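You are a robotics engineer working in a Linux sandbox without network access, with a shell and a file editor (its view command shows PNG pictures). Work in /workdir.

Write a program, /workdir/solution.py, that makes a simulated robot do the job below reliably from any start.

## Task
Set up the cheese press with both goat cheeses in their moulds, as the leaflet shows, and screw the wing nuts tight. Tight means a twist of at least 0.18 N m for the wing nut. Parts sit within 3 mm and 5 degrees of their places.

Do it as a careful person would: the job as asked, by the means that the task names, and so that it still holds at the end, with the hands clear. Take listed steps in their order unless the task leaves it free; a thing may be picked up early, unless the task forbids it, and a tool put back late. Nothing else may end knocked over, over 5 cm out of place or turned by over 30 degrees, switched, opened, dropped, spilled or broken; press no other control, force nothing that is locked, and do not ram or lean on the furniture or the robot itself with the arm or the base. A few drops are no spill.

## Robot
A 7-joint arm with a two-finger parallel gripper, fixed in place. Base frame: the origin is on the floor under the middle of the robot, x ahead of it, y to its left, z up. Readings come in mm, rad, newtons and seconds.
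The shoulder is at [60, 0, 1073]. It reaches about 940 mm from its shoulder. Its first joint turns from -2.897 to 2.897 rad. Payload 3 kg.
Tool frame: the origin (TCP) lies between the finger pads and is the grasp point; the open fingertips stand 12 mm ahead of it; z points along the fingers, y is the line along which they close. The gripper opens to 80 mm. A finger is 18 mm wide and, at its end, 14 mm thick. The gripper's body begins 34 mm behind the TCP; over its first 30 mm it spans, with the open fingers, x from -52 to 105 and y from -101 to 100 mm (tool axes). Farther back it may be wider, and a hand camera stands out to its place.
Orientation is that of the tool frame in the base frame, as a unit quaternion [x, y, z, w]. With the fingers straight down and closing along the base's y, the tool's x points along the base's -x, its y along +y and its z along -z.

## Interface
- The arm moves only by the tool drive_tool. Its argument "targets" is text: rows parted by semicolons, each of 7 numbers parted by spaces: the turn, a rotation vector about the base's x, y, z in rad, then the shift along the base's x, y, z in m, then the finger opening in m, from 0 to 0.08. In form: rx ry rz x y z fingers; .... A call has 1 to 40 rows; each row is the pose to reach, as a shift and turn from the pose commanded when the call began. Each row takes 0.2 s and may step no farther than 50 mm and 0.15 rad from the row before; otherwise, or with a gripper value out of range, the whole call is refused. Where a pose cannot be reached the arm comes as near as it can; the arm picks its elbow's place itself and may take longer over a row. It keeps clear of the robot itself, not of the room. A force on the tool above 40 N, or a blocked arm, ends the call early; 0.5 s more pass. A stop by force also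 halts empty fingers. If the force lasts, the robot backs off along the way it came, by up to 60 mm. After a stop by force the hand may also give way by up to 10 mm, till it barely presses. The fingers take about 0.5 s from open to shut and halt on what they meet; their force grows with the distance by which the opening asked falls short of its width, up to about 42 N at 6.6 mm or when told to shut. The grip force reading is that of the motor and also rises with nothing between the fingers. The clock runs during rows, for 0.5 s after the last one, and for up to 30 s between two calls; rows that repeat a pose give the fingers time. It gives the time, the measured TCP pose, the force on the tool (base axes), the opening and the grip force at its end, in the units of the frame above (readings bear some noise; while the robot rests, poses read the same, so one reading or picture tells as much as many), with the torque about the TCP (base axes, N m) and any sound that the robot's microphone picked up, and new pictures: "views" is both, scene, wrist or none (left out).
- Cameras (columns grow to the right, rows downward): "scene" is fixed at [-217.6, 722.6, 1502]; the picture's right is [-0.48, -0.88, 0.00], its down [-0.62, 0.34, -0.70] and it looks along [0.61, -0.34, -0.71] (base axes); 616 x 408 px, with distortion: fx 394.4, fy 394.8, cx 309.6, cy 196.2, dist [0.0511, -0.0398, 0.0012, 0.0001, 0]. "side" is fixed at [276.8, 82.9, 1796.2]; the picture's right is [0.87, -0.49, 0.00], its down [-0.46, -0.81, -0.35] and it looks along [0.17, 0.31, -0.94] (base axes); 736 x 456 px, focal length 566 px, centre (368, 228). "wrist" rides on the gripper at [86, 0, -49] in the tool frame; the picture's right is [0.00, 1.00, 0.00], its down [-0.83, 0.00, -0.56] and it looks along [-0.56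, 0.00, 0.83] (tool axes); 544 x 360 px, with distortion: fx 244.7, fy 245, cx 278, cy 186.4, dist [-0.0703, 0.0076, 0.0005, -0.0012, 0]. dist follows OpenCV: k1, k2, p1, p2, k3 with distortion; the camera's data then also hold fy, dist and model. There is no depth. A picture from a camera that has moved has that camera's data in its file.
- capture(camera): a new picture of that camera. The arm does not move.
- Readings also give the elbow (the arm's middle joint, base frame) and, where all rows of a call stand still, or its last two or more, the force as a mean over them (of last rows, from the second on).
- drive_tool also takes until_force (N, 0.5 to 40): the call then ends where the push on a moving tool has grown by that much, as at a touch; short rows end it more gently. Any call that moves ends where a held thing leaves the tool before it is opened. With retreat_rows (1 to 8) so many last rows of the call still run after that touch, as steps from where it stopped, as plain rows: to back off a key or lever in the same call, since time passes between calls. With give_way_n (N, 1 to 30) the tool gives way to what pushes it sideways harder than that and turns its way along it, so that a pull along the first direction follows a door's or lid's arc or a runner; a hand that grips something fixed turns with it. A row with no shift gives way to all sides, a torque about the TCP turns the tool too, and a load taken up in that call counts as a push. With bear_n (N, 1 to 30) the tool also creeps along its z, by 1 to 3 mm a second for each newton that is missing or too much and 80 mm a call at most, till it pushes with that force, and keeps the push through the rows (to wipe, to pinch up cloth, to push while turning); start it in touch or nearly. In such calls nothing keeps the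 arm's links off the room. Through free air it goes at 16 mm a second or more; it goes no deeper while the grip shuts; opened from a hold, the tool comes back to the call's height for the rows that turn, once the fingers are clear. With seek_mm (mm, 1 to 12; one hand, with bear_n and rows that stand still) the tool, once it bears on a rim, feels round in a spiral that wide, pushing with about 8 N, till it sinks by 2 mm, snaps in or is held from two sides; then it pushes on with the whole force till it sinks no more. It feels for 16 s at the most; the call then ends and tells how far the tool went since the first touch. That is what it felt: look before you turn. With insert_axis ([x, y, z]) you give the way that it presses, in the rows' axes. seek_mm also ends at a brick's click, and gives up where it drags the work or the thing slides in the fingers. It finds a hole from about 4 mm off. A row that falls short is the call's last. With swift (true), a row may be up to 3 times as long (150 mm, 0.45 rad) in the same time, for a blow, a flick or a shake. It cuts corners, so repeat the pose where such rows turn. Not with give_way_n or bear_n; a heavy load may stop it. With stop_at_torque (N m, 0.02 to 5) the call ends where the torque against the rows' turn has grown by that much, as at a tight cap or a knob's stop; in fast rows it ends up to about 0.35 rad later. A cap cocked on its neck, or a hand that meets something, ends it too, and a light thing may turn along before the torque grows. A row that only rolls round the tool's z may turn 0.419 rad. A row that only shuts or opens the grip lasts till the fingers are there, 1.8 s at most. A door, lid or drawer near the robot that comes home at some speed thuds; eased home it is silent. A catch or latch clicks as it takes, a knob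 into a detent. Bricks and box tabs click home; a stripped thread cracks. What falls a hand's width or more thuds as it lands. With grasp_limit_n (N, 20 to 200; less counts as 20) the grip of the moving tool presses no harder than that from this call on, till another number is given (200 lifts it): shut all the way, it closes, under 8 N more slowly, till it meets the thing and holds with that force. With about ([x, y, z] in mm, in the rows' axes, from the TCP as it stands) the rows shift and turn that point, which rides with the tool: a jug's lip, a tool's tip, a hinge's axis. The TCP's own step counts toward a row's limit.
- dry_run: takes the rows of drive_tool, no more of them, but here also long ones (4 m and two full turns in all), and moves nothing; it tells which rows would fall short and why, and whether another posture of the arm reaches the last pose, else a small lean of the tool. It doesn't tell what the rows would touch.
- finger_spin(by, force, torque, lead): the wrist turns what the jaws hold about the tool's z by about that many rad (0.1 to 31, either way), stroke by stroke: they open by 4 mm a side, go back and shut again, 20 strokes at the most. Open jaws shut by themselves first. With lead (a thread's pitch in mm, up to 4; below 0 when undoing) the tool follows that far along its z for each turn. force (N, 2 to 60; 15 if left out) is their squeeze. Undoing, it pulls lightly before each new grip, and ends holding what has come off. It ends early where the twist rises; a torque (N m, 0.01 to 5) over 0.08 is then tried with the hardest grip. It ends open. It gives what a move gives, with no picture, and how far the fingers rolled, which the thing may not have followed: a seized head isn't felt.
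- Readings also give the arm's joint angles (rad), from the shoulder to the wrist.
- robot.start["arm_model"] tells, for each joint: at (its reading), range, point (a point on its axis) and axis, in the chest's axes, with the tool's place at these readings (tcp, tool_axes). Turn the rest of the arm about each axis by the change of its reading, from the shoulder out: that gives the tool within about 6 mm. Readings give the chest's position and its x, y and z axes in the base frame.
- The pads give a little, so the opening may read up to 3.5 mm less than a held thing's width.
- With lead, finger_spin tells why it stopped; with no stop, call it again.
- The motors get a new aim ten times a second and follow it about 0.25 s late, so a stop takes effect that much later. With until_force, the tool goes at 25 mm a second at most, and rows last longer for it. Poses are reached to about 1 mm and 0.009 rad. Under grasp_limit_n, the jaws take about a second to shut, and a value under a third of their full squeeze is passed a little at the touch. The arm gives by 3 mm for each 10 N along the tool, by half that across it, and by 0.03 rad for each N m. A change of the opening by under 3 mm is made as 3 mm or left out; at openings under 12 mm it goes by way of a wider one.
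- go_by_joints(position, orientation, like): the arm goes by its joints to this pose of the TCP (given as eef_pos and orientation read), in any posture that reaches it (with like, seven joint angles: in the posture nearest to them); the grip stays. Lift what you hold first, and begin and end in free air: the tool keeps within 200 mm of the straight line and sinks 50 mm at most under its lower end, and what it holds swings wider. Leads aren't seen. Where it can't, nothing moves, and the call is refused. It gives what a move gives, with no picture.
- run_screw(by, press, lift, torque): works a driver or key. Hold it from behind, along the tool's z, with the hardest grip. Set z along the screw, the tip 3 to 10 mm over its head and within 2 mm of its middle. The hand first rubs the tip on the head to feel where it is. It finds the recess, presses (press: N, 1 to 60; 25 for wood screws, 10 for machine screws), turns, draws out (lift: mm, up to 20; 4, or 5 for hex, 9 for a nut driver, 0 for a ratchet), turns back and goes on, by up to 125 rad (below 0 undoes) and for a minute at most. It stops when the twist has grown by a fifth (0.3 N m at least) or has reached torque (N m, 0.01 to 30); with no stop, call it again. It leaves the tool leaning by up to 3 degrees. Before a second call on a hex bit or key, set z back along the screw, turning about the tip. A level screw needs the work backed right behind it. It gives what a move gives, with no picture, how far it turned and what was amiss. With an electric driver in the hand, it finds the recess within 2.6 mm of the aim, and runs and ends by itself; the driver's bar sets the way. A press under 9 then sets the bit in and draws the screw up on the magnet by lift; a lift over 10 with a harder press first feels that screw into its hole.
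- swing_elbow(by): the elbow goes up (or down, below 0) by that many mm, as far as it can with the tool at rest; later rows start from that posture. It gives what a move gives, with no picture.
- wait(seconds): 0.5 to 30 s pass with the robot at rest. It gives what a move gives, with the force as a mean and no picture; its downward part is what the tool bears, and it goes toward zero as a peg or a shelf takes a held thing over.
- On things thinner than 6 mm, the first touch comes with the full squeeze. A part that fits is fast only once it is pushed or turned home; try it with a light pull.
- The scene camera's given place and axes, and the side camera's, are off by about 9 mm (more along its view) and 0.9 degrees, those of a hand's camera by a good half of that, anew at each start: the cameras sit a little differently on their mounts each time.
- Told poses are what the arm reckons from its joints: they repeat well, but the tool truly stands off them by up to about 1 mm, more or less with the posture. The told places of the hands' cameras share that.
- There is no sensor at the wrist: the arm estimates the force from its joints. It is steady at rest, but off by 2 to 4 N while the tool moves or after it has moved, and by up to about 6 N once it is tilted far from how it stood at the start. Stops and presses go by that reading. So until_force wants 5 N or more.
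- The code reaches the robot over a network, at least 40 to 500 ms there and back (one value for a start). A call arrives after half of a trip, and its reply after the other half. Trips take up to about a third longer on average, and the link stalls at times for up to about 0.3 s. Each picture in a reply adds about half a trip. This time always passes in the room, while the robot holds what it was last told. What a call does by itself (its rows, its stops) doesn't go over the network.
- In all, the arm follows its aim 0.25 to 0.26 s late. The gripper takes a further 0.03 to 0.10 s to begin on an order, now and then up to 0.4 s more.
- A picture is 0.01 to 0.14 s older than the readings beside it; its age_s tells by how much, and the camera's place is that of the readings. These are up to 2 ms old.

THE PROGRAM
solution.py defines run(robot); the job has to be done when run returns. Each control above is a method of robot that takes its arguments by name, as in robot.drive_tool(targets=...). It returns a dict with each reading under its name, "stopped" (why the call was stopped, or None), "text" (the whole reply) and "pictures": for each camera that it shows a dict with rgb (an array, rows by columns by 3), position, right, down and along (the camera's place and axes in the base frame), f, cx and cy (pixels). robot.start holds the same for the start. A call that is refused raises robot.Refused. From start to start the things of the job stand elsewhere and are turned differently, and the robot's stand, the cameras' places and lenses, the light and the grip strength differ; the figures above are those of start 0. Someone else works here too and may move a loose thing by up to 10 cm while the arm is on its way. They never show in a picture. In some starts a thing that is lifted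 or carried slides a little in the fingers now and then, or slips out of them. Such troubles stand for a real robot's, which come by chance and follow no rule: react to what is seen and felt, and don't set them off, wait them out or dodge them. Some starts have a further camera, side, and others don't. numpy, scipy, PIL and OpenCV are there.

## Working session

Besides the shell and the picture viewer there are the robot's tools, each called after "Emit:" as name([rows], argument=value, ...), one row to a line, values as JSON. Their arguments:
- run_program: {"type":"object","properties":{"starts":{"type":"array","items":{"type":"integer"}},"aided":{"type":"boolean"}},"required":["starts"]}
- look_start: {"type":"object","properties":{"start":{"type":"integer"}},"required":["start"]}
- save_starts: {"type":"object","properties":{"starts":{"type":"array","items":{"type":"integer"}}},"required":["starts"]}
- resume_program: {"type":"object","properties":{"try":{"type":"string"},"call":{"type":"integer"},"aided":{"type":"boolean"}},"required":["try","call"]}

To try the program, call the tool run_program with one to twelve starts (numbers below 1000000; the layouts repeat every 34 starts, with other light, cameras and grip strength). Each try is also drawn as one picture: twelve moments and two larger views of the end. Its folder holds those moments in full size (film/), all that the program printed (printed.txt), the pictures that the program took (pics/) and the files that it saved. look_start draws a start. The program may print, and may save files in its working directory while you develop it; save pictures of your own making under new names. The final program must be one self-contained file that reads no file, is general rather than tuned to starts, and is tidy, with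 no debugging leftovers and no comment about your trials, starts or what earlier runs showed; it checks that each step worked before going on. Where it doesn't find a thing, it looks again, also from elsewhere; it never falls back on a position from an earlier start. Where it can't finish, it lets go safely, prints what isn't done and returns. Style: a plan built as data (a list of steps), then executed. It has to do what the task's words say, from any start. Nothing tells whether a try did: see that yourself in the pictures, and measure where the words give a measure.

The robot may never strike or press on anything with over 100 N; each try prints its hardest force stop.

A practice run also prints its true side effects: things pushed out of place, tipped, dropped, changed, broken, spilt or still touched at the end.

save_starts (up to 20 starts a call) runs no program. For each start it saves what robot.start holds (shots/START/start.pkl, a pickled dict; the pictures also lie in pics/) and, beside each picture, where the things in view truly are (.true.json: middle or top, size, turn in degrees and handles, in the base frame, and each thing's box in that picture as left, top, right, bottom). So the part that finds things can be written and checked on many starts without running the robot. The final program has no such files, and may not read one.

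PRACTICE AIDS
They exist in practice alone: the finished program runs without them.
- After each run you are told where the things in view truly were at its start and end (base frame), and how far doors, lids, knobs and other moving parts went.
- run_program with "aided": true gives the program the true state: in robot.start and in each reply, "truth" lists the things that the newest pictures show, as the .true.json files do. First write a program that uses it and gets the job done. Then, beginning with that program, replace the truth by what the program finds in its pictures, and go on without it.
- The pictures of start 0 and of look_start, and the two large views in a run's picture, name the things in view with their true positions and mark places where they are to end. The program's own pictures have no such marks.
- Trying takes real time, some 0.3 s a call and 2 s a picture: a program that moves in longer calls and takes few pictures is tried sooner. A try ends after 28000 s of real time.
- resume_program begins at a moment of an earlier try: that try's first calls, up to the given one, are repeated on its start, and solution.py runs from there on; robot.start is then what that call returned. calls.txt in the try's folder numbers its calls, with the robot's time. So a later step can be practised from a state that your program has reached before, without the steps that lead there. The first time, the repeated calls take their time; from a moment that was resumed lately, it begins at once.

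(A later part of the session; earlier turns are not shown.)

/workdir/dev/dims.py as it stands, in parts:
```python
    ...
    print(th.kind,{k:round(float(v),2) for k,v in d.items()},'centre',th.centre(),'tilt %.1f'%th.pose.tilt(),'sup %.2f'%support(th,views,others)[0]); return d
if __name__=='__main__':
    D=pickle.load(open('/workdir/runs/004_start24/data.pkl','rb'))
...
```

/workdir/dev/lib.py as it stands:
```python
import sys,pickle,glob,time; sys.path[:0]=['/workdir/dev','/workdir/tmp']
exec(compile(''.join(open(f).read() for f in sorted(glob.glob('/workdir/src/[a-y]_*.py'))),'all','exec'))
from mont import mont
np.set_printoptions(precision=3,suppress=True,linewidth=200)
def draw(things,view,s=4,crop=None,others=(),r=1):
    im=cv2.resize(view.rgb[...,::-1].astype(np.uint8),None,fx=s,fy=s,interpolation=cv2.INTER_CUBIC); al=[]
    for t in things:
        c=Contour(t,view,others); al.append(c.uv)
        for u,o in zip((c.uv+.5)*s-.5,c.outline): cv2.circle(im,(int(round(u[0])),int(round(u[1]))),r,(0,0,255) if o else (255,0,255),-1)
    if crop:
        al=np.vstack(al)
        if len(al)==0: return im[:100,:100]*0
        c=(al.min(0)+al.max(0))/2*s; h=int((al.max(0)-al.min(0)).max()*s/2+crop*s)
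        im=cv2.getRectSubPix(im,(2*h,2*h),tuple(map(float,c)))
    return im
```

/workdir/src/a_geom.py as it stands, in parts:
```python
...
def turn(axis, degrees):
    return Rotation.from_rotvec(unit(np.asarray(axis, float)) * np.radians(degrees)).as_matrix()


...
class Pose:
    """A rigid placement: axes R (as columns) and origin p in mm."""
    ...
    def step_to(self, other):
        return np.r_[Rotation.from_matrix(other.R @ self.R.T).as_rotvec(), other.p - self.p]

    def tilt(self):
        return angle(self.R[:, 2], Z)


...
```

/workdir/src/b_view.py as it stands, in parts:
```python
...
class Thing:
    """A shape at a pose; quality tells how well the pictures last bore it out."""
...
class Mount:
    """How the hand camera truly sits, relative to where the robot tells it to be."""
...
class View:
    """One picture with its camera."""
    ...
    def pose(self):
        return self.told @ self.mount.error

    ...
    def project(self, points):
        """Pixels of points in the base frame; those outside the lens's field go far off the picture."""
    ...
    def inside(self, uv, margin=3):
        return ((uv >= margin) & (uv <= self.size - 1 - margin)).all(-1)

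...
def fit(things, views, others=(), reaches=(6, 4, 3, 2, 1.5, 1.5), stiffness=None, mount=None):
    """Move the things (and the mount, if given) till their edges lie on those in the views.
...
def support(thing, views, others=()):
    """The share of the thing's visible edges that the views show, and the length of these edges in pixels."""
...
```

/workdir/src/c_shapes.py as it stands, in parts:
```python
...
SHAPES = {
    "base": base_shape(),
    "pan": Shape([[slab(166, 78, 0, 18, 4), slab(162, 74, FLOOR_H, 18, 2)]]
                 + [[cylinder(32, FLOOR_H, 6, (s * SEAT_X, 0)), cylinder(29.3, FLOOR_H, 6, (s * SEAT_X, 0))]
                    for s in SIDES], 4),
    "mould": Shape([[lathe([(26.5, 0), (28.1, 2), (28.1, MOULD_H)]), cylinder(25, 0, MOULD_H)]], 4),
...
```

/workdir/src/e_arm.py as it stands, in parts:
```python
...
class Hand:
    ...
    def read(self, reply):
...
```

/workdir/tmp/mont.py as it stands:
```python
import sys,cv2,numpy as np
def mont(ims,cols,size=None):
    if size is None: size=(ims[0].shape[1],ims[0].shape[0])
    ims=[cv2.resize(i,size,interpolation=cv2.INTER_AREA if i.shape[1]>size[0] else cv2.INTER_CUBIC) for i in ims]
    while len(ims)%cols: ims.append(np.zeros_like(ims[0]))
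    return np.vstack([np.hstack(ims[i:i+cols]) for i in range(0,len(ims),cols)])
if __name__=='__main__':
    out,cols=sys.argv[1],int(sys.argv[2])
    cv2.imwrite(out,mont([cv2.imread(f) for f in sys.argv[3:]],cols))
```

Emit:
run_program(starts=[7,8,9,11,13,18,19,20,26,29,31,33], aided=true)

```text
start 7: the program ran to its end; ended at 45 s after 15 calls; force stops 0; side effects: none; picture: runs/006_start7/film.png
truly, at the start (base frame, mm): cheese press base middle [597.0, -85.0, 802.0], turned -94.0 degrees; whey pan middle [533.0, 202.0, 757.0], turned 79.0 degrees; cheese mould middle [657.0, 302.0, 775.0], turned 82.0 degrees; fresh goat cheese middle [618.0, -332.0, 765.0], turned -101.0 degrees; wooden follower middle [724.0, -223.0, 765.0], turned -94.0 degrees; cheese mould middle [658.0, 127.0, 775.0], turned 124.0 degrees; fresh goat cheese middle [754.0, -382.0, 763.0], turned -9.0 degrees; wooden follower middle [629.0, -422.0, 768.0], turned -141.0 degrees; pressure bar middle [736.0, 205.0, 763.0], turned -90.0 degrees; wing nut middle [713.0, -290.0, 760.0], turned -90.0 degrees; wing nut middle [753.0, -297.0, 750.0], turned -82.0 degrees; curd board middle [631.0, -335.0, 744.0], turned -90.0 degrees
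truly, at the end (base frame, mm): cheese press base middle [597.0, -85.0, 802.0], turned -94.0 degrees; whey pan middle [533.0, 202.0, 757.0], turned 79.0 degrees; cheese mould middle [657.0, 302.0, 775.0], turned 82.0 degrees; fresh goat cheese middle [618.0, -332.0, 765.0], turned -101.0 degrees; wooden follower middle [724.0, -223.0, 765.0], turned -94.0 degrees; cheese mould middle [658.0, 127.0, 775.0], turned 124.0 degrees; fresh goat cheese middle [754.0, -382.0, 763.0], turned -9.0 degrees; wooden follower middle [629.0, -422.0, 768.0], turned -141.0 degrees; pressure bar middle [736.0, 205.0, 763.0], turned -90.0 degrees; wing nut middle [713.0, -290.0, 760.0], turned -90.0 degrees; wing nut middle [753.0, -297.0, 750.0], turned -82.0 degrees; cheese press leaflet middle [890.0, -62.0, 873.0], turned -88.0 degrees; mould board middle [641.0, 205.0, 748.0], turned -90.0 degrees; curd board middle [631.0, -335.0, 744.0], turned -90.0 degrees

start 8: the program ran to its end; ended at 51 s after 15 calls; force stops 0; side effects: none; picture: runs/006_start8/film.png
truly, at the start (base frame, mm): cheese press base middle [536.0, 363.0, 802.0], turned -44.0 degrees; whey pan middle [227.0, 559.0, 756.0], turned -25.0 degrees; cheese mould middle [288.0, 704.0, 774.0], turned 48.0 degrees; fresh goat cheese middle [669.0, 188.0, 765.0], turned -45.0 degrees; wooden follower middle [696.0, 280.0, 768.0], turned 28.0 degrees; cheese mould middle [431.0, 572.0, 775.0], turned -45.0 degrees; fresh goat cheese middle [733.0, 124.0, 765.0], turned -45.0 degrees; wooden follower middle [822.0, 188.0, 768.0], turned -160.0 degrees; pressure bar middle [490.0, 618.0, 763.0], turned -39.0 degrees; wing nut middle [797.0, 345.0, 750.0], turned 161.0 degrees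; wing nut middle [850.0, 258.0, 757.0], turned -159.0 degrees; mould board middle [379.0, 598.0, 748.0], turned -45.0 degrees
truly, at the end (base frame, mm): cheese press base middle [536.0, 363.0, 802.0], turned -44.0 degrees; whey pan middle [227.0, 559.0, 756.0], turned -25.0 degrees; cheese mould middle [288.0, 704.0, 774.0], turned 48.0 degrees; fresh goat cheese middle [669.0, 188.0, 765.0], turned -45.0 degrees; wooden follower middle [696.0, 280.0, 768.0], turned 28.0 degrees; cheese mould middle [431.0, 572.0, 775.0], turned -45.0 degrees; fresh goat cheese middle [733.0, 124.0, 765.0], turned -45.0 degrees; wooden follower middle [822.0, 188.0, 768.0], turned -160.0 degrees; pressure bar middle [490.0, 618.0, 763.0], turned -39.0 degrees; wing nut middle [797.0, 345.0, 750.0], turned 161.0 degrees; wing nut middle [850.0, 258.0, 757.0], turned -159.0 degrees; mould board middle [379.0, 598.0, 748.0], turned -45.0 degrees; cheese press leaflet middle [756.0, 569.0, 873.0], turned -45.0 degrees; curd board middle [754.0, 209.0, 744.0], turned -45.0 degrees

start 9: the program ran to its end; ended at 47 s after 15 calls; force stops 0; side effects: none; picture: runs/006_start9/film.png
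truly, at the start (base frame, mm): cheese press base middle [594.0, -94.0, 802.0], turned -89.0 degrees; whey pan middle [527.0, 288.0, 757.0], turned 79.0 degrees; cheese mould middle [525.0, 104.0, 775.0], turned -133.0 degrees; fresh goat cheese middle [556.0, -290.0, 765.0], turned -90.0 degrees; wooden follower middle [639.0, -290.0, 768.0], turned -90.0 degrees; cheese mould middle [647.0, 334.0, 775.0], turned -156.0 degrees; fresh goat cheese middle [705.0, -303.0, 765.0], turned -78.0 degrees; wooden follower middle [628.0, -393.0, 768.0], turned 83.0 degrees; pressure bar middle [770.0, 262.0, 758.0], turned 105.0 degrees; wing nut middle [729.0, -442.0, 749.0], turned -1.0 degrees; wing nut middle [519.0, -439.0, 749.0], turned -150.0 degrees; mould board middle [641.0, 205.0, 748.0], turned -90.0 degrees
truly, at the end (base frame, mm): cheese press base middle [594.0, -94.0, 802.0], turned -89.0 degrees; whey pan middle [527.0, 288.0, 757.0], turned 79.0 degrees; cheese mould middle [525.0, 104.0, 775.0], turned -133.0 degrees; fresh goat cheese middle [556.0, -290.0, 765.0], turned -90.0 degrees; wooden follower middle [639.0, -290.0, 768.0], turned -90.0 degrees; cheese mould middle [647.0, 334.0, 775.0], turned -156.0 degrees; fresh goat cheese middle [705.0, -303.0, 765.0], turned -78.0 degrees; wooden follower middle [628.0, -393.0, 768.0], turned 83.0 degrees; pressure bar middle [770.0, 262.0, 758.0], turned 105.0 degrees; wing nut middle [729.0, -442.0, 749.0], turned -1.0 degrees; wing nut middle [519.0, -439.0, 749.0], turned -150.0 degrees; cheese press leaflet middle [909.0, -90.0, 873.0], turned -93.0 degrees; mould board middle [641.0, 205.0, 748.0], turned -90.0 degrees; curd board middle [631.0, -335.0, 744.0], turned -90.0 degrees

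start 11: the program ran to its end; ended at 48 s after 15 calls; force stops 0; side effects: none; picture: runs/006_start11/film.png
truly, at the start (base frame, mm): cheese press base middle [581.0, 71.0, 802.0], turned -86.0 degrees; whey pan middle [521.0, 341.0, 757.0], turned -161.0 degrees; cheese mould middle [659.0, 410.0, 775.0], turned -90.0 degrees; fresh goat cheese middle [556.0, -140.0, 765.0], turned -90.0 degrees; wooden follower middle [639.0, -140.0, 768.0], turned -90.0 degrees; cheese mould middle [659.0, 300.0, 775.0], turned -90.0 degrees; fresh goat cheese middle [556.0, -230.0, 765.0], turned -90.0 degrees; wooden follower middle [670.0, -288.0, 766.0], turned -146.0 degrees; pressure bar middle [780.0, 424.0, 751.0], turned 92.0 degrees; wing nut middle [742.0, -102.0, 757.0], turned 57.0 degrees; wing nut middle [742.0, -247.0, 757.0], turned -179.0 degrees; curd board middle [631.0, -185.0, 744.0], turned -90.0 degrees; mould board middle [641.0, 355.0, 748.0], turned -90.0 degrees; cheese press leaflet middle [896.0, 45.0, 873.0], turned -92.0 degrees
truly, at the end (base frame, mm): cheese press base middle [581.0, 71.0, 802.0], turned -86.0 degrees; whey pan middle [521.0, 341.0, 757.0], turned -161.0 degrees; cheese mould middle [659.0, 410.0, 775.0], turned -90.0 degrees; fresh goat cheese middle [556.0, -140.0, 765.0], turned -90.0 degrees; wooden follower middle [639.0, -140.0, 768.0], turned -90.0 degrees; cheese mould middle [659.0, 300.0, 775.0], turned -90.0 degrees; fresh goat cheese middle [556.0, -230.0, 765.0], turned -90.0 degrees; wooden follower middle [670.0, -288.0, 766.0], turned -146.0 degrees; pressure bar middle [780.0, 424.0, 751.0], turned 92.0 degrees; wing nut middle [742.0, -102.0, 757.0], turned 57.0 degrees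; wing nut middle [742.0, -247.0, 757.0], turned -179.0 degrees; mould board middle [641.0, 355.0, 748.0], turned -90.0 degrees; cheese press leaflet middle [896.0, 45.0, 873.0], turned -92.0 degrees; curd board middle [631.0, -185.0, 744.0], turned -90.0 degrees

start 13: the program ran to its end; ended at 44 s after 15 calls; force stops 0; side effects: none; picture: runs/006_start13/film.png
truly, at the start (base frame, mm): cheese press base middle [595.0, -88.0, 802.0], turned -93.0 degrees; whey pan middle [518.0, 231.0, 757.0], turned 157.0 degrees; cheese mould middle [653.0, 288.0, 775.0], turned 6.0 degrees; fresh goat cheese middle [556.0, -290.0, 765.0], turned -90.0 degrees; wooden follower middle [639.0, -290.0, 768.0], turned -90.0 degrees; cheese mould middle [659.0, 150.0, 775.0], turned -90.0 degrees; fresh goat cheese middle [556.0, -380.0, 765.0], turned -90.0 degrees; wooden follower middle [617.0, -395.0, 768.0], turned 3.0 degrees; pressure bar middle [741.0, 181.0, 763.0], turned -91.0 degrees; wing nut middle [704.0, -254.0, 757.0], turned -97.0 degrees; wing nut middle [762.0, -250.0, 752.0], turned -95.0 degrees; mould board middle [641.0, 205.0, 748.0], turned -90.0 degrees; cheese press leaflet middle [893.0, -86.0, 873.0], turned -86.0 degrees; curd board middle [631.0, -335.0, 744.0], turned -90.0 degrees
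truly, at the end (base frame, mm): cheese press base middle [595.0, -88.0, 802.0], turned -93.0 degrees; whey pan middle [518.0, 231.0, 757.0], turned 157.0 degrees; cheese mould middle [653.0, 288.0, 775.0], turned 6.0 degrees; fresh goat cheese middle [556.0, -290.0, 765.0], turned -90.0 degrees; wooden follower middle [639.0, -290.0, 768.0], turned -90.0 degrees; cheese mould middle [659.0, 150.0, 775.0], turned -90.0 degrees; fresh goat cheese middle [556.0, -380.0, 765.0], turned -90.0 degrees; wooden follower middle [617.0, -395.0, 768.0], turned 3.0 degrees; pressure bar middle [741.0, 181.0, 763.0], turned -91.0 degrees; wing nut middle [704.0, -254.0, 757.0], turned -97.0 degrees; wing nut middle [762.0, -250.0, 752.0], turned -95.0 degrees; cheese press leaflet middle [893.0, -86.0, 873.0], turned -86.0 degrees; mould board middle [641.0, 205.0, 748.0], turned -90.0 degrees; curd board middle [631.0, -335.0, 744.0], turned -90.0 degrees

start 18: the program ran to its end; ended at 54 s after 15 calls; force stops 0; side effects: none; picture: runs/006_start18/film.png
truly, at the start (base frame, mm): cheese press base middle [543.0, 100.0, 802.0], turned -92.0 degrees; whey pan middle [467.0, 320.0, 757.0], turned 161.0 degrees; cheese mould middle [591.0, 534.0, 775.0], turned -162.0 degrees; fresh goat cheese middle [506.0, -90.0, 765.0], turned -90.0 degrees; wooden follower middle [679.0, -107.0, 768.0], turned -14.0 degrees; cheese mould middle [620.0, 375.0, 775.0], turned 1.0 degrees; fresh goat cheese middle [592.0, -172.0, 765.0], turned -155.0 degrees; wooden follower middle [579.0, -80.0, 768.0], turned -54.0 degrees; pressure bar middle [686.0, 405.0, 763.0], turned -90.0 degrees; wing nut middle [655.0, -28.0, 750.0], turned 131.0 degrees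; wing nut middle [660.0, -291.0, 749.0], turned 102.0 degrees; mould board middle [591.0, 405.0, 748.0], turned -90.0 degrees
truly, at the end (base frame, mm): cheese press base middle [543.0, 100.0, 802.0], turned -92.0 degrees; whey pan middle [467.0, 320.0, 757.0], turned 161.0 degrees; cheese mould middle [591.0, 534.0, 775.0], turned -162.0 degrees; fresh goat cheese middle [506.0, -90.0, 765.0], turned -90.0 degrees; wooden follower middle [679.0, -107.0, 768.0], turned -14.0 degrees; cheese mould middle [620.0, 375.0, 775.0], turned 1.0 degrees; fresh goat cheese middle [592.0, -172.0, 765.0], turned -155.0 degrees; wooden follower middle [579.0, -80.0, 768.0], turned -54.0 degrees; pressure bar middle [686.0, 405.0, 763.0], turned -90.0 degrees; wing nut middle [655.0, -28.0, 750.0], turned 131.0 degrees; wing nut middle [660.0, -291.0, 749.0], turned 102.0 degrees; cheese press leaflet middle [849.0, 127.0, 873.0], turned -87.0 degrees; mould board middle [591.0, 405.0, 748.0], turned -90.0 degrees; curd board middle [581.0, -135.0, 744.0], turned -90.0 degrees

start 19: the program ran to its end; ended at 47 s after 15 calls; force stops 0; side effects: none; picture: runs/006_start19/film.png
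truly, at the start (base frame, mm): cheese press base middle [561.0, 363.0, 802.0], turned -41.0 degrees; whey pan middle [326.0, 471.0, 757.0], turned -62.0 degrees; cheese mould middle [354.0, 622.0, 775.0], turned -99.0 degrees; fresh goat cheese middle [669.0, 188.0, 765.0], turned -45.0 degrees; wooden follower middle [776.0, 235.0, 768.0], turned -21.0 degrees; cheese mould middle [467.0, 534.0, 775.0], turned 98.0 degrees; fresh goat cheese middle [733.0, 124.0, 765.0], turned -45.0 degrees; wooden follower middle [872.0, 175.0, 765.0], turned -69.0 degrees; pressure bar middle [465.0, 661.0, 763.0], turned -41.0 degrees; wing nut middle [825.0, 127.0, 749.0], turned 114.0 degrees; wing nut middle [909.0, 239.0, 749.0], turned -27.0 degrees; curd board middle [754.0, 209.0, 744.0], turned -45.0 degrees
truly, at the end (base frame, mm): cheese press base middle [561.0, 363.0, 802.0], turned -41.0 degrees; whey pan middle [326.0, 471.0, 757.0], turned -62.0 degrees; cheese mould middle [354.0, 622.0, 775.0], turned -99.0 degrees; fresh goat cheese middle [669.0, 188.0, 765.0], turned -45.0 degrees; wooden follower middle [776.0, 235.0, 768.0], turned -21.0 degrees; cheese mould middle [467.0, 534.0, 775.0], turned 98.0 degrees; fresh goat cheese middle [733.0, 124.0, 765.0], turned -45.0 degrees; wooden follower middle [872.0, 175.0, 765.0], turned -69.0 degrees; pressure bar middle [465.0, 661.0, 763.0], turned -41.0 degrees; wing nut middle [825.0, 127.0, 749.0], turned 114.0 degrees; wing nut middle [909.0, 239.0, 749.0], turned -27.0 degrees; cheese press leaflet middle [778.0, 578.0, 873.0], turned -45.0 degrees; mould board middle [374.0, 600.0, 748.0], turned -46.0 degrees; curd board middle [754.0, 209.0, 744.0], turned -45.0 degrees

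start 20: the program ran to its end; ended at 48 s after 15 calls; force stops 0; side effects: none; picture: runs/006_start20/film.png
truly, at the start (base frame, mm): cheese press base middle [600.0, -25.0, 802.0], turned -90.0 degrees; whey pan middle [501.0, 206.0, 756.0], turned 176.0 degrees; cheese mould middle [659.0, 310.0, 775.0], turned -90.0 degrees; fresh goat cheese middle [556.0, -240.0, 765.0], turned -90.0 degrees; wooden follower middle [748.0, -172.0, 764.0], turned -177.0 degrees; cheese mould middle [663.0, 219.0, 775.0], turned -26.0 degrees; fresh goat cheese middle [625.0, -368.0, 765.0], turned 139.0 degrees; wooden follower middle [675.0, -268.0, 768.0], turned 92.0 degrees; pressure bar middle [777.0, 331.0, 754.0], turned 112.0 degrees; wing nut middle [619.0, -188.0, 756.0], turned 120.0 degrees; wing nut middle [710.0, -352.0, 757.0], turned -60.0 degrees; mould board middle [641.0, 255.0, 748.0], turned -90.0 degrees; cheese press leaflet middle [895.0, -26.0, 873.0], turned -90.0 degrees; curd board middle [631.0, -285.0, 744.0], turned -90.0 degrees
truly, at the end (base frame, mm): cheese press base middle [600.0, -25.0, 802.0], turned -90.0 degrees; whey pan middle [501.0, 206.0, 756.0], turned 176.0 degrees; cheese mould middle [659.0, 310.0, 775.0], turned -90.0 degrees; fresh goat cheese middle [556.0, -240.0, 765.0], turned -90.0 degrees; wooden follower middle [748.0, -172.0, 764.0], turned -177.0 degrees; cheese mould middle [663.0, 219.0, 775.0], turned -26.0 degrees; fresh goat cheese middle [625.0, -368.0, 765.0], turned 139.0 degrees; wooden follower middle [675.0, -268.0, 768.0], turned 92.0 degrees; pressure bar middle [777.0, 331.0, 754.0], turned 112.0 degrees; wing nut middle [619.0, -188.0, 756.0], turned 120.0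 degrees; wing nut middle [710.0, -352.0, 757.0], turned -60.0 degrees; cheese press leaflet middle [895.0, -26.0, 873.0], turned -90.0 degrees; mould board middle [641.0, 255.0, 748.0], turned -90.0 degrees; curd board middle [631.0, -285.0, 744.0], turned -90.0 degrees

start 26: the program ran to its end; ended at 50 s after 15 calls; force stops 0; side effects: none; picture: runs/006_start26/film.png
truly, at the start (base frame, mm): cheese press base middle [481.0, 444.0, 802.0], turned -38.0 degrees; whey pan middle [173.0, 626.0, 757.0], turned -108.0 degrees; cheese mould middle [458.0, 636.0, 775.0], turned -45.0 degrees; fresh goat cheese middle [598.0, 259.0, 765.0], turned -45.0 degrees; wooden follower middle [789.0, 357.0, 765.0], turned 150.0 degrees; cheese mould middle [272.0, 726.0, 775.0], turned -124.0 degrees; fresh goat cheese middle [662.0, 195.0, 765.0], turned -45.0 degrees; wooden follower middle [721.0, 254.0, 768.0], turned -45.0 degrees; pressure bar middle [349.0, 758.0, 763.0], turned 137.0 degrees; wing nut middle [667.0, 395.0, 757.0], turned -167.0 degrees; wing nut middle [807.0, 252.0, 749.0], turned -54.0 degrees; curd board middle [683.0, 280.0, 744.0], turned -45.0 degrees
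truly, at the end (base frame, mm): cheese press base middle [481.0, 444.0, 802.0], turned -38.0 degrees; whey pan middle [173.0, 626.0, 757.0], turned -108.0 degrees; cheese mould middle [458.0, 636.0, 775.0], turned -45.0 degrees; fresh goat cheese middle [598.0, 259.0, 765.0], turned -45.0 degrees; wooden follower middle [789.0, 357.0, 765.0], turned 150.0 degrees; cheese mould middle [272.0, 726.0, 775.0], turned -124.0 degrees; fresh goat cheese middle [662.0, 195.0, 765.0], turned -45.0 degrees; wooden follower middle [721.0, 254.0, 768.0], turned -45.0 degrees; pressure bar middle [349.0, 758.0, 763.0], turned 137.0 degrees; wing nut middle [667.0, 395.0, 757.0], turned -167.0 degrees; wing nut middle [807.0, 252.0, 749.0], turned -54.0 degrees; mould board middle [308.0, 669.0, 748.0], turned -45.0 degrees; cheese press leaflet middle [687.0, 656.0, 873.0], turned -43.0 degrees; curd board middle [683.0, 280.0, 744.0], turned -45.0 degrees

start 29: the program ran to its end; ended at 51 s after 15 calls; force stops 0; side effects: none; picture: runs/006_start29/film.png
truly, at the start (base frame, mm): cheese press base middle [533.0, -83.0, 802.0], turned -88.0 degrees; whey pan middle [460.0, 162.0, 756.0], turned -128.0 degrees; cheese mould middle [602.0, 224.0, 775.0], turned -163.0 degrees; fresh goat cheese middle [589.0, -444.0, 762.0], turned -90.0 degrees; wooden follower middle [603.0, -254.0, 768.0], turned -106.0 degrees; cheese mould middle [677.0, 62.0, 773.0], turned -155.0 degrees; fresh goat cheese middle [453.0, -441.0, 761.0], turned 101.0 degrees; wooden follower middle [586.0, -340.0, 768.0], turned -145.0 degrees; pressure bar middle [587.0, 355.0, 747.0], turned -179.0 degrees; wing nut middle [704.0, -334.0, 749.0], turned -53.0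 degrees; wing nut middle [705.0, -431.0, 749.0], turned -5.0 degrees; mould board middle [591.0, 205.0, 748.0], turned -90.0 degrees
truly, at the end (base frame, mm): cheese press base middle [533.0, -83.0, 802.0], turned -88.0 degrees; whey pan middle [460.0, 162.0, 756.0], turned -128.0 degrees; cheese mould middle [602.0, 224.0, 775.0], turned -163.0 degrees; fresh goat cheese middle [589.0, -444.0, 762.0], turned -90.0 degrees; wooden follower middle [603.0, -254.0, 768.0], turned -106.0 degrees; cheese mould middle [677.0, 62.0, 773.0], turned -155.0 degrees; fresh goat cheese middle [453.0, -441.0, 761.0], turned 101.0 degrees; wooden follower middle [586.0, -340.0, 768.0], turned -145.0 degrees; pressure bar middle [587.0, 355.0, 747.0], turned -179.0 degrees; wing nut middle [704.0, -334.0, 749.0], turned -53.0 degrees; wing nut middle [705.0, -431.0, 749.0], turned -5.0 degrees; mould board middle [591.0, 205.0, 748.0], turned -90.0 degrees; cheese press leaflet middle [857.0, -93.0, 873.0], turned -89.0 degrees; curd board middle [581.0, -335.0, 744.0], turned -90.0 degrees

start 31: the program ran to its end; ended at 44 s after 15 calls; force stops 0; side effects: none; picture: runs/006_start31/film.png
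truly, at the start (base frame, mm): cheese press base middle [553.0, -128.0, 802.0], turned -88.0 degrees; whey pan middle [511.0, 262.0, 757.0], turned 78.0 degrees; cheese mould middle [609.0, 210.0, 775.0], turned -90.0 degrees; fresh goat cheese middle [506.0, -340.0, 765.0], turned -90.0 degrees; wooden follower middle [589.0, -340.0, 768.0], turned -90.0 degrees; cheese mould middle [474.0, 103.0, 775.0], turned 73.0 degrees; fresh goat cheese middle [506.0, -430.0, 765.0], turned -90.0 degrees; wooden follower middle [585.0, -444.0, 768.0], turned -131.0 degrees; pressure bar middle [690.0, 184.0, 763.0], turned 86.0 degrees; wing nut middle [650.0, -315.0, 757.0], turned 166.0 degrees; wing nut middle [675.0, -368.0, 757.0], turned 57.0 degrees; mould board middle [591.0, 155.0, 748.0], turned -90.0 degrees; cheese press leaflet middle [855.0, -89.0, 873.0], turned -94.0 degrees
truly, at the end (base frame, mm): cheese press base middle [553.0, -128.0, 802.0], turned -88.0 degrees; whey pan middle [511.0, 262.0, 757.0], turned 78.0 degrees; cheese mould middle [609.0, 210.0, 775.0], turned -90.0 degrees; fresh goat cheese middle [506.0, -340.0, 765.0], turned -90.0 degrees; wooden follower middle [589.0, -340.0, 768.0], turned -90.0 degrees; cheese mould middle [474.0, 103.0, 775.0], turned 73.0 degrees; fresh goat cheese middle [506.0, -430.0, 765.0], turned -90.0 degrees; wooden follower middle [585.0, -444.0, 768.0], turned -131.0 degrees; pressure bar middle [690.0, 184.0, 763.0], turned 86.0 degrees; wing nut middle [650.0, -315.0, 757.0], turned 166.0 degrees; wing nut middle [675.0, -368.0, 757.0], turned 57.0 degrees; cheese press leaflet middle [855.0, -89.0, 873.0], turned -94.0 degrees; mould board middle [591.0, 155.0, 748.0], turned -90.0 degrees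; curd board middle [581.0, -385.0, 744.0], turned -90.0 degrees

start 33: the program ran to its end; ended at 49 s after 15 calls; force stops 0; side effects: none; picture: runs/006_start33/film.png
truly, at the start (base frame, mm): cheese press base middle [552.0, 373.0, 802.0], turned -53.0 degrees; whey pan middle [301.0, 522.0, 757.0], turned 108.0 degrees; cheese mould middle [320.0, 712.0, 775.0], turned -47.0 degrees; fresh goat cheese middle [669.0, 188.0, 765.0], turned -45.0 degrees; wooden follower middle [705.0, 248.0, 768.0], turned -47.0 degrees; cheese mould middle [390.0, 599.0, 775.0], turned -36.0 degrees; fresh goat cheese middle [733.0, 125.0, 765.0], turned -45.0 degrees; wooden follower middle [880.0, 181.0, 765.0], turned 7.0 degrees; pressure bar middle [424.0, 743.0, 758.0], turned 147.0 degrees; wing nut middle [749.0, 353.0, 749.0], turned 56.0 degrees; wing nut middle [773.0, 309.0, 757.0], turned 85.0 degrees; mould board middle [371.0, 613.0, 748.0], turned -46.0 degrees
truly, at the end (base frame, mm): cheese press base middle [552.0, 373.0, 802.0], turned -53.0 degrees; whey pan middle [301.0, 522.0, 757.0], turned 108.0 degrees; cheese mould middle [320.0, 712.0, 775.0], turned -47.0 degrees; fresh goat cheese middle [669.0, 188.0, 765.0], turned -45.0 degrees; wooden follower middle [705.0, 248.0, 768.0], turned -47.0 degrees; cheese mould middle [390.0, 599.0, 775.0], turned -36.0 degrees; fresh goat cheese middle [733.0, 125.0, 765.0], turned -45.0 degrees; wooden follower middle [880.0, 181.0, 765.0], turned 7.0 degrees; pressure bar middle [424.0, 743.0, 758.0], turned 147.0 degrees; wing nut middle [749.0, 353.0, 749.0], turned 56.0 degrees; wing nut middle [773.0, 309.0, 757.0], turned 85.0 degrees; cheese press leaflet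 middle [753.0, 570.0, 873.0], turned -45.0 degrees; mould board middle [371.0, 613.0, 748.0], turned -46.0 degrees; curd board middle [754.0, 210.0, 744.0], turned -45.0 degrees
```

```bash
cd /workdir
python3 - <<'E'
exec(open('/workdir/dev/lib.py').read())
ims=[]
for f in sorted(glob.glob('/workdir/runs/00[56]_start*/data.pkl')):
    D=pickle.load(open(f,'rb')); print(f,len(D),end='; ')
    ims.append(D[9][1]['rgb'][...,::-1]); 
D=pickle.load(open('/workdir/runs/006_start8/data.pkl','rb'))
ims+=[D[i][1]['rgb'][...,::-1] for i in(0,1,4,6,7,10)]
cv2.imwrite('/workdir/tmp/m1.png',mont(ims,4,(480,318)))
E
```

```text
/workdir/runs/005_start4/data.pkl 14; /workdir/runs/005_start6/data.pkl 14; /workdir/runs/006_start11/data.pkl 14; /workdir/runs/006_start13/data.pkl 14; /workdir/runs/006_start18/data.pkl 14; /workdir/runs/006_start19/data.pkl 14; /workdir/runs/006_start20/data.pkl 14; /workdir/runs/006_start26/data.pkl 14; /workdir/runs/006_start29/data.pkl 14; /workdir/runs/006_start31/data.pkl 14; /workdir/runs/006_start33/data.pkl 14; /workdir/runs/006_start7/data.pkl 14; /workdir/runs/006_start8/data.pkl 14; /workdir/runs/006_start9/data.pkl 14; 
```

View /workdir/tmp/m1.png

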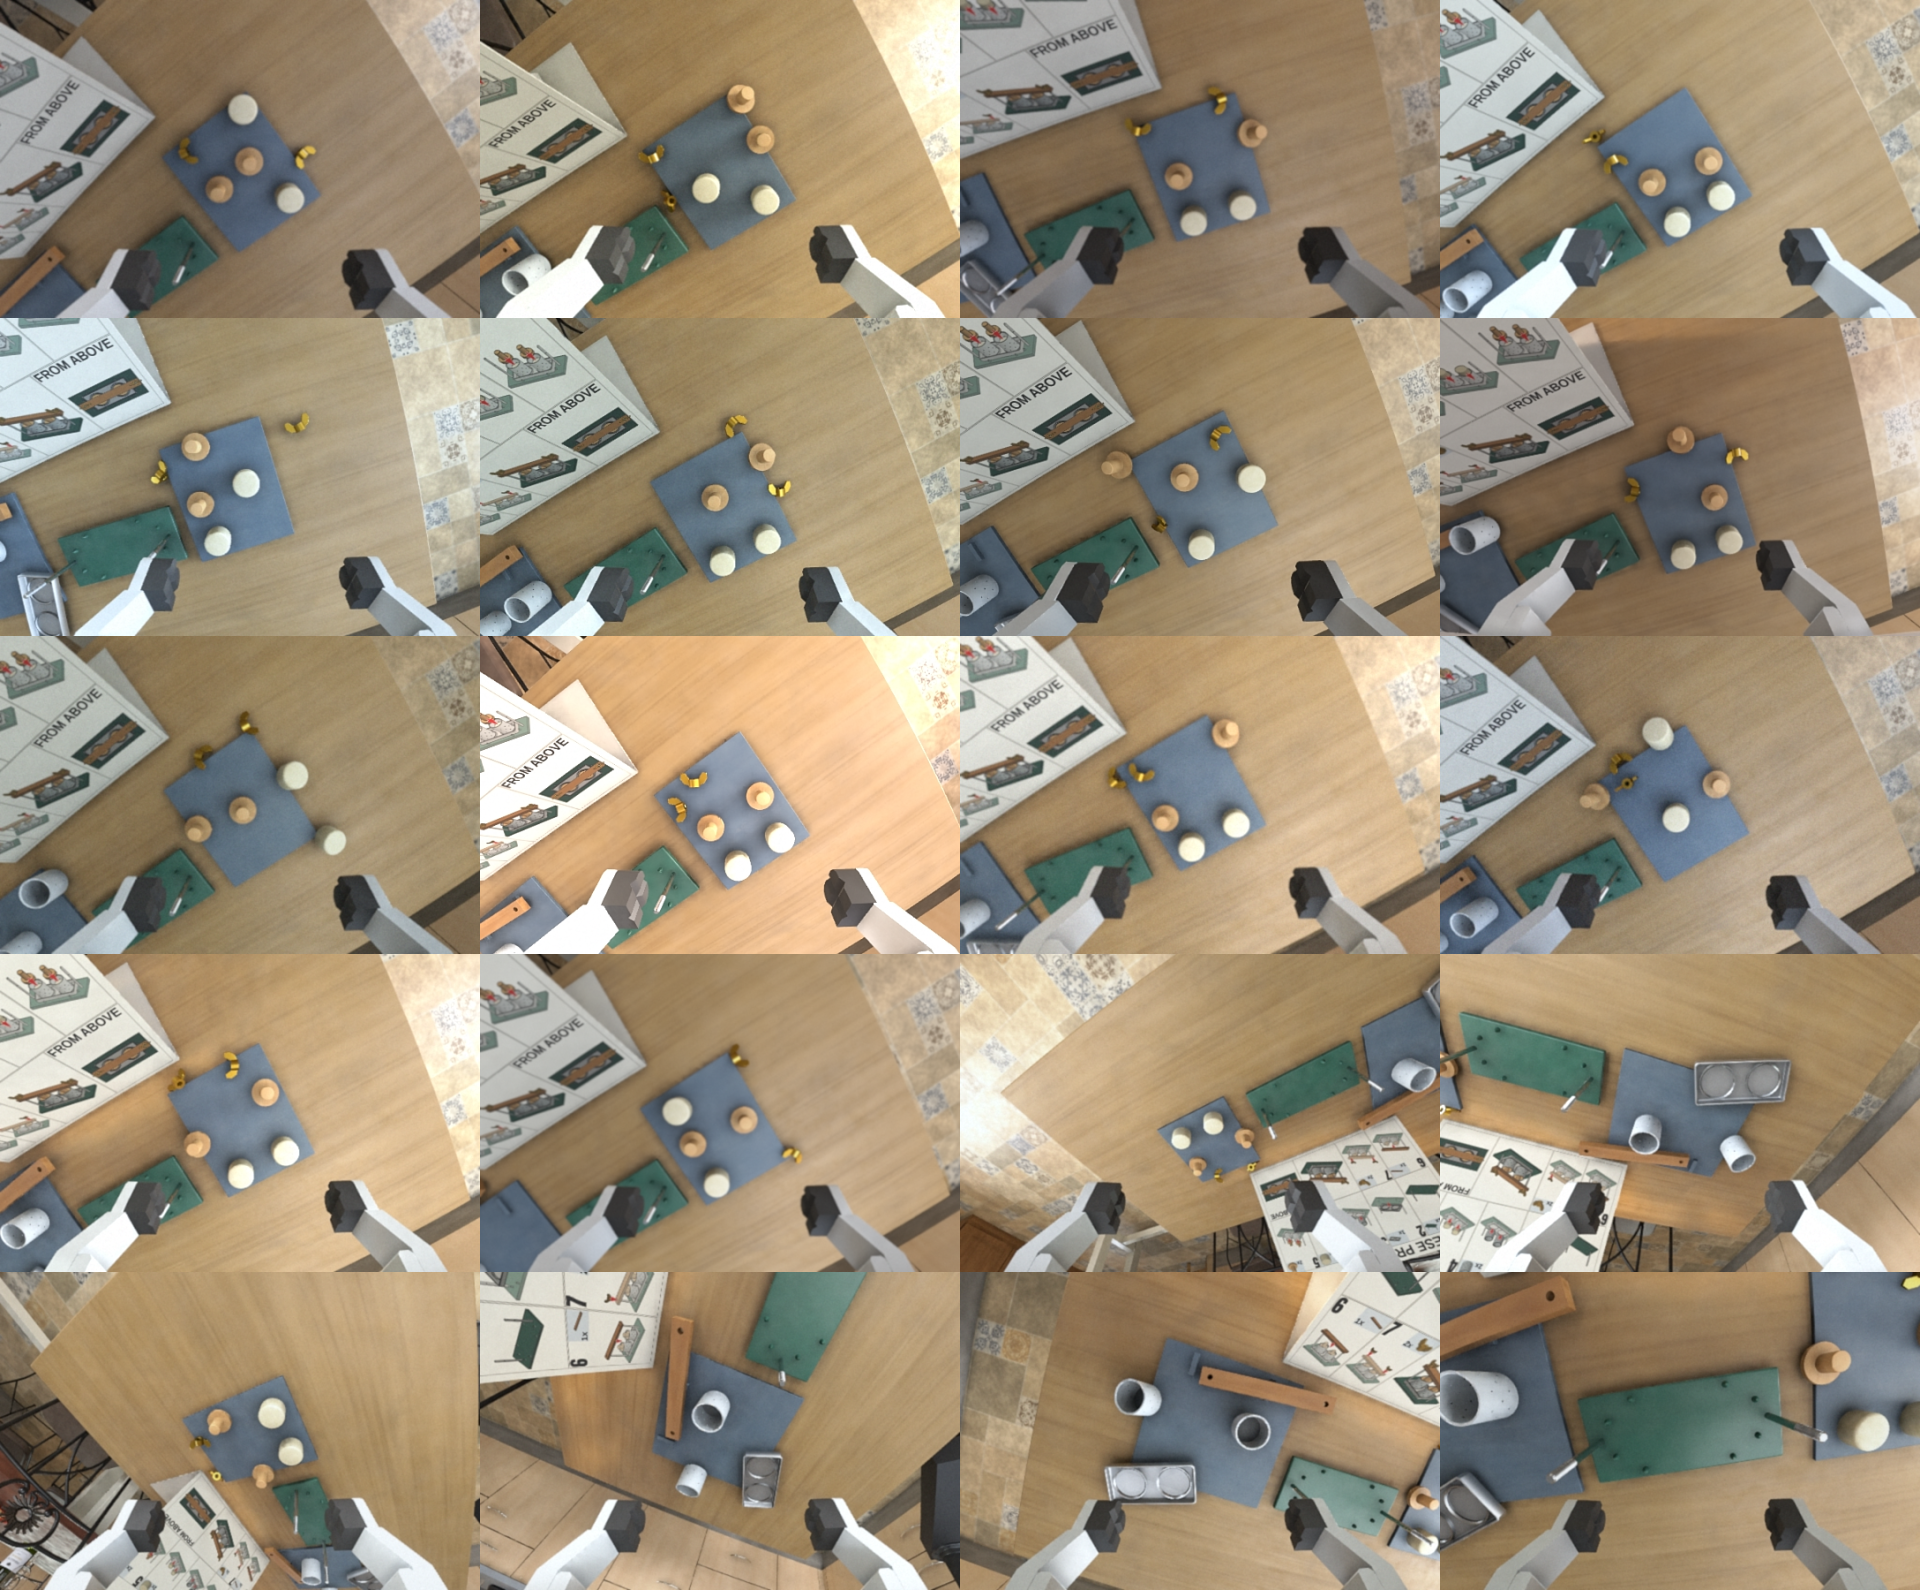

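```bash
cd /workdir; cat > dev/gt.py <<'E'
exec(open('/workdir/dev/lib.py').read())
NAMES={'cheese press base':'base','whey pan':'pan','cheese mould':'mould','fresh goat cheese':'cheese','wooden follower':'follower','pressure bar':'bar','wing nut':'nut','mould board':'mould board','curd board':'curd board','cheese press leaflet':'leaflet'}
def truths(D):
    T={}
    for n,p,tr in D:
        for t in tr: T[(t['name'],tuple(t['centre']))]=t
    out=[]
    for t in T.values():
        if not any(o['name']==t['name'] and np.linalg.norm(np.subtract(o['centre'],t['centre']))<5 for o in out): out.append(t)
    return out
def from_truth(t,R=None):
    k=NAMES[t['name']]; R=turn(Z,t['yaw']) if R is None else R
    c=SHAPES[k].centre if k!='leaflet' else np.array([0,96.5,132.5])
    return Thing(k,Pose(R,t['centre']-R@c))
if __name__=='__main__':
  out={}
  for f in sorted(glob.glob('/workdir/runs/00[56]_start*/data.pkl')):
    D=pickle.load(open(f,'rb')); M=Mount(); V=[View(p,M,80) for n,p,t in D]; TR=truths(D); t0=time.time()
    things=[from_truth(t) for t in TR]; base=[t for t in things if t.kind=='base'][0]
    fit([base],V,reaches=(12,10,8,6,4,3,2,2,1.5),mount=M); a=Pose().step_to(M.error); t1=time.time()-t0
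    for th,t in zip(things,TR):
        if th.kind=='base': continue
        Rs=[turn(Z,t['yaw'])]
        if th.kind=='nut' and t['tilt']: Rs=[turn(Z,y)@turn(X,t['tilt']) for y in range(0,360,30)]
        elif t['tilt']>6: Rs=[turn(turn(Z,y)@X,t['tilt'])@Rs[0] for y in range(t['yaw'].__int__(),int(t['yaw'])+360,90)]
        vs=[v for v in V if v.inside(v.project(np.array(t['centre'])),10)]; best=None
        for R in Rs:
            c=from_truth(t,R); oth=[o for o in things if o is not th]; fit([c],vs,oth,reaches=(5,4,3,2,1.5)); c.quality=support(c,vs,oth)[0]
            if not best or c.quality>best.quality: best=c
        th.pose,th.quality=best.pose,best.quality
    fit(things,V,things,reaches=(2,2,1.5),mount=M); b=Pose().step_to(M.error)
    print(f[14:-9],'%.1fs'%t1,a[3:].round(1),(b-a)[3:].round(1),((b-a)[:3]*1000).round(1))
    out[f]=(b,[(th.kind,th.pose.R,th.pose.p,th.quality,t) for th,t in zip(things,TR)])
  pickle.dump(out,open('/workdir/tmp/gt.pkl','wb'))
  for k in SHAPES:
    e=np.array([np.r_[Pose(R,p)(SHAPES[k].centre if k!='leaflet' else [0,96.5,132.5])-t['centre'],Pose(R,p).tilt()-t['tilt'],q] for b,L in out.values() for kk,R,p,q,t in L if kk==k])
    print(k,len(e),'mean',e.mean(0),'sd',e.std(0),'max',abs(e).max(0)[:4],'qmin %.2f'%e[:,4].min())
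E
time OMP_NUM_THREADS=1 python3 dev/gt.py
```

```text
005_start4 0.7s [-2.1 -2.5  7.9] [-0.1 -0.1  0.4] [-0.5  0.3 -0.2]
005_start6 0.4s [2.  7.9 3.7] [ 0.  -0.4 -0.1] [-1.8 -0.1 -0.2]
006_start11 0.4s [-2.7  4.2  5.1] [ 0.1  0.3 -0.6] [-0.7 -0.4 -0.1]
006_start13 0.5s [-2.9  5.5  3.4] [-0.1 -0.2 -0.1] [-1.3  0.6 -0.2]
006_start18 0.4s [-8.7 -2.3 -4.7] [ 0.1 -0.2  0.3] [-1.  -0.4 -0.6]
006_start19 0.4s [ 5.2 -5.5 -0.9] [-0.2 -0.3  0.4] [-0.9  0.7  0.1]
006_start20 0.6s [3.3 0.1 8.3] [ 0.1 -0.2 -0. ] [-0.9 -0.  -0.3]
006_start26 0.4s [ 2.8  3.6 -8.4] [-0.1 -0.2  0.1] [-1.1  0.2  0.3]
006_start29 0.5s [-1.5 -0.9  0.2] [ 0.2 -0.5 -0.2] [-2.6 -0.4  0.5]
006_start31 0.6s [-4.7  2.7  5.6] [-0.2  0.2 -0.4] [-0.5  0.6 -0.5]
006_start33 0.7s [-3.7  0.5 -6. ] [ 0.1 -0.4  0.3] [-2.  -0.3 -0.5]
006_start7 0.5s [ 0.9 -1.2 -1.2] [-0.  -0.2  0.3] [-1.3  0.1 -0. ]
006_start8 0.4s [-0.   2.5 -4.3] [-0.3 -0.2 -0.1] [-1.6  0.7 -0. ]
006_start9 0.4s [ 2.6 -0.6 -7.1] [-0.4  0.   0.2] [-0.8  1.3 -0. ]
base 14 mean [ 0.399 -0.004  0.138  0.121  0.   ] sd [0.653 0.571 0.622 0.065 0.   ] max [1.606 1.175 1.404 0.236] qmin 0.00
pan 14 mean [ 0.472  1.371 -0.344  0.772  0.619] sd [0.969 1.233 1.133 0.745 0.03 ] max [1.919 3.089 2.307 1.804] qmin 0.57
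mould 28 mean [0.217 0.002 0.921 0.319 0.818] sd [1.051 0.607 0.87  0.254 0.037] max [2.367 1.302 3.129 1.254] qmin 0.74
cheese 28 mean [ 0.248 -0.287  0.047  0.751  0.889] sd [0.635 0.579 0.669 0.496 0.025] max [1.477 1.278 1.46  2.329] qmin 0.82
follower 28 mean [ 0.382 -0.213  0.596  0.353  0.796] sd [0.783 0.706 0.751 0.349 0.034] max [2.008 1.422 1.808 0.795] qmin 0.71
bar 14 mean [ 0.568  0.522 -0.256  0.842  0.804] sd [0.953 0.721 0.911 0.69  0.068] max [2.279 2.12  2.451 1.589] qmin 0.65
nut 28 mean [ 0.518 -0.133 -0.038  0.059  0.699] sd [0.807 0.697 1.185 1.25  0.051] max [2.562 1.657 3.296 3.159] qmin 0.60
mould board 14 mean [ 0.215  0.465 -0.351  0.267  0.714] sd [0.974 0.616 0.807 0.111 0.037] max [1.889 1.343 2.042 0.463] qmin 0.62
curd board 14 mean [ 0.428 -0.404 -0.769  0.41   0.86 ] sd [0.689 0.672 0.641 0.111 0.024] max [1.559 1.368 2.382 0.636] qmin 0.82
leaflet 14 mean [ 5.323  1.192 -1.937  2.36   0.875] sd [1.382 1.8   0.862 0.427 0.035] max [6.847 4.22  3.536 2.902] qmin 0.80
real	1m51.139s
user	1m50.765s
sys	0m0.293s
```

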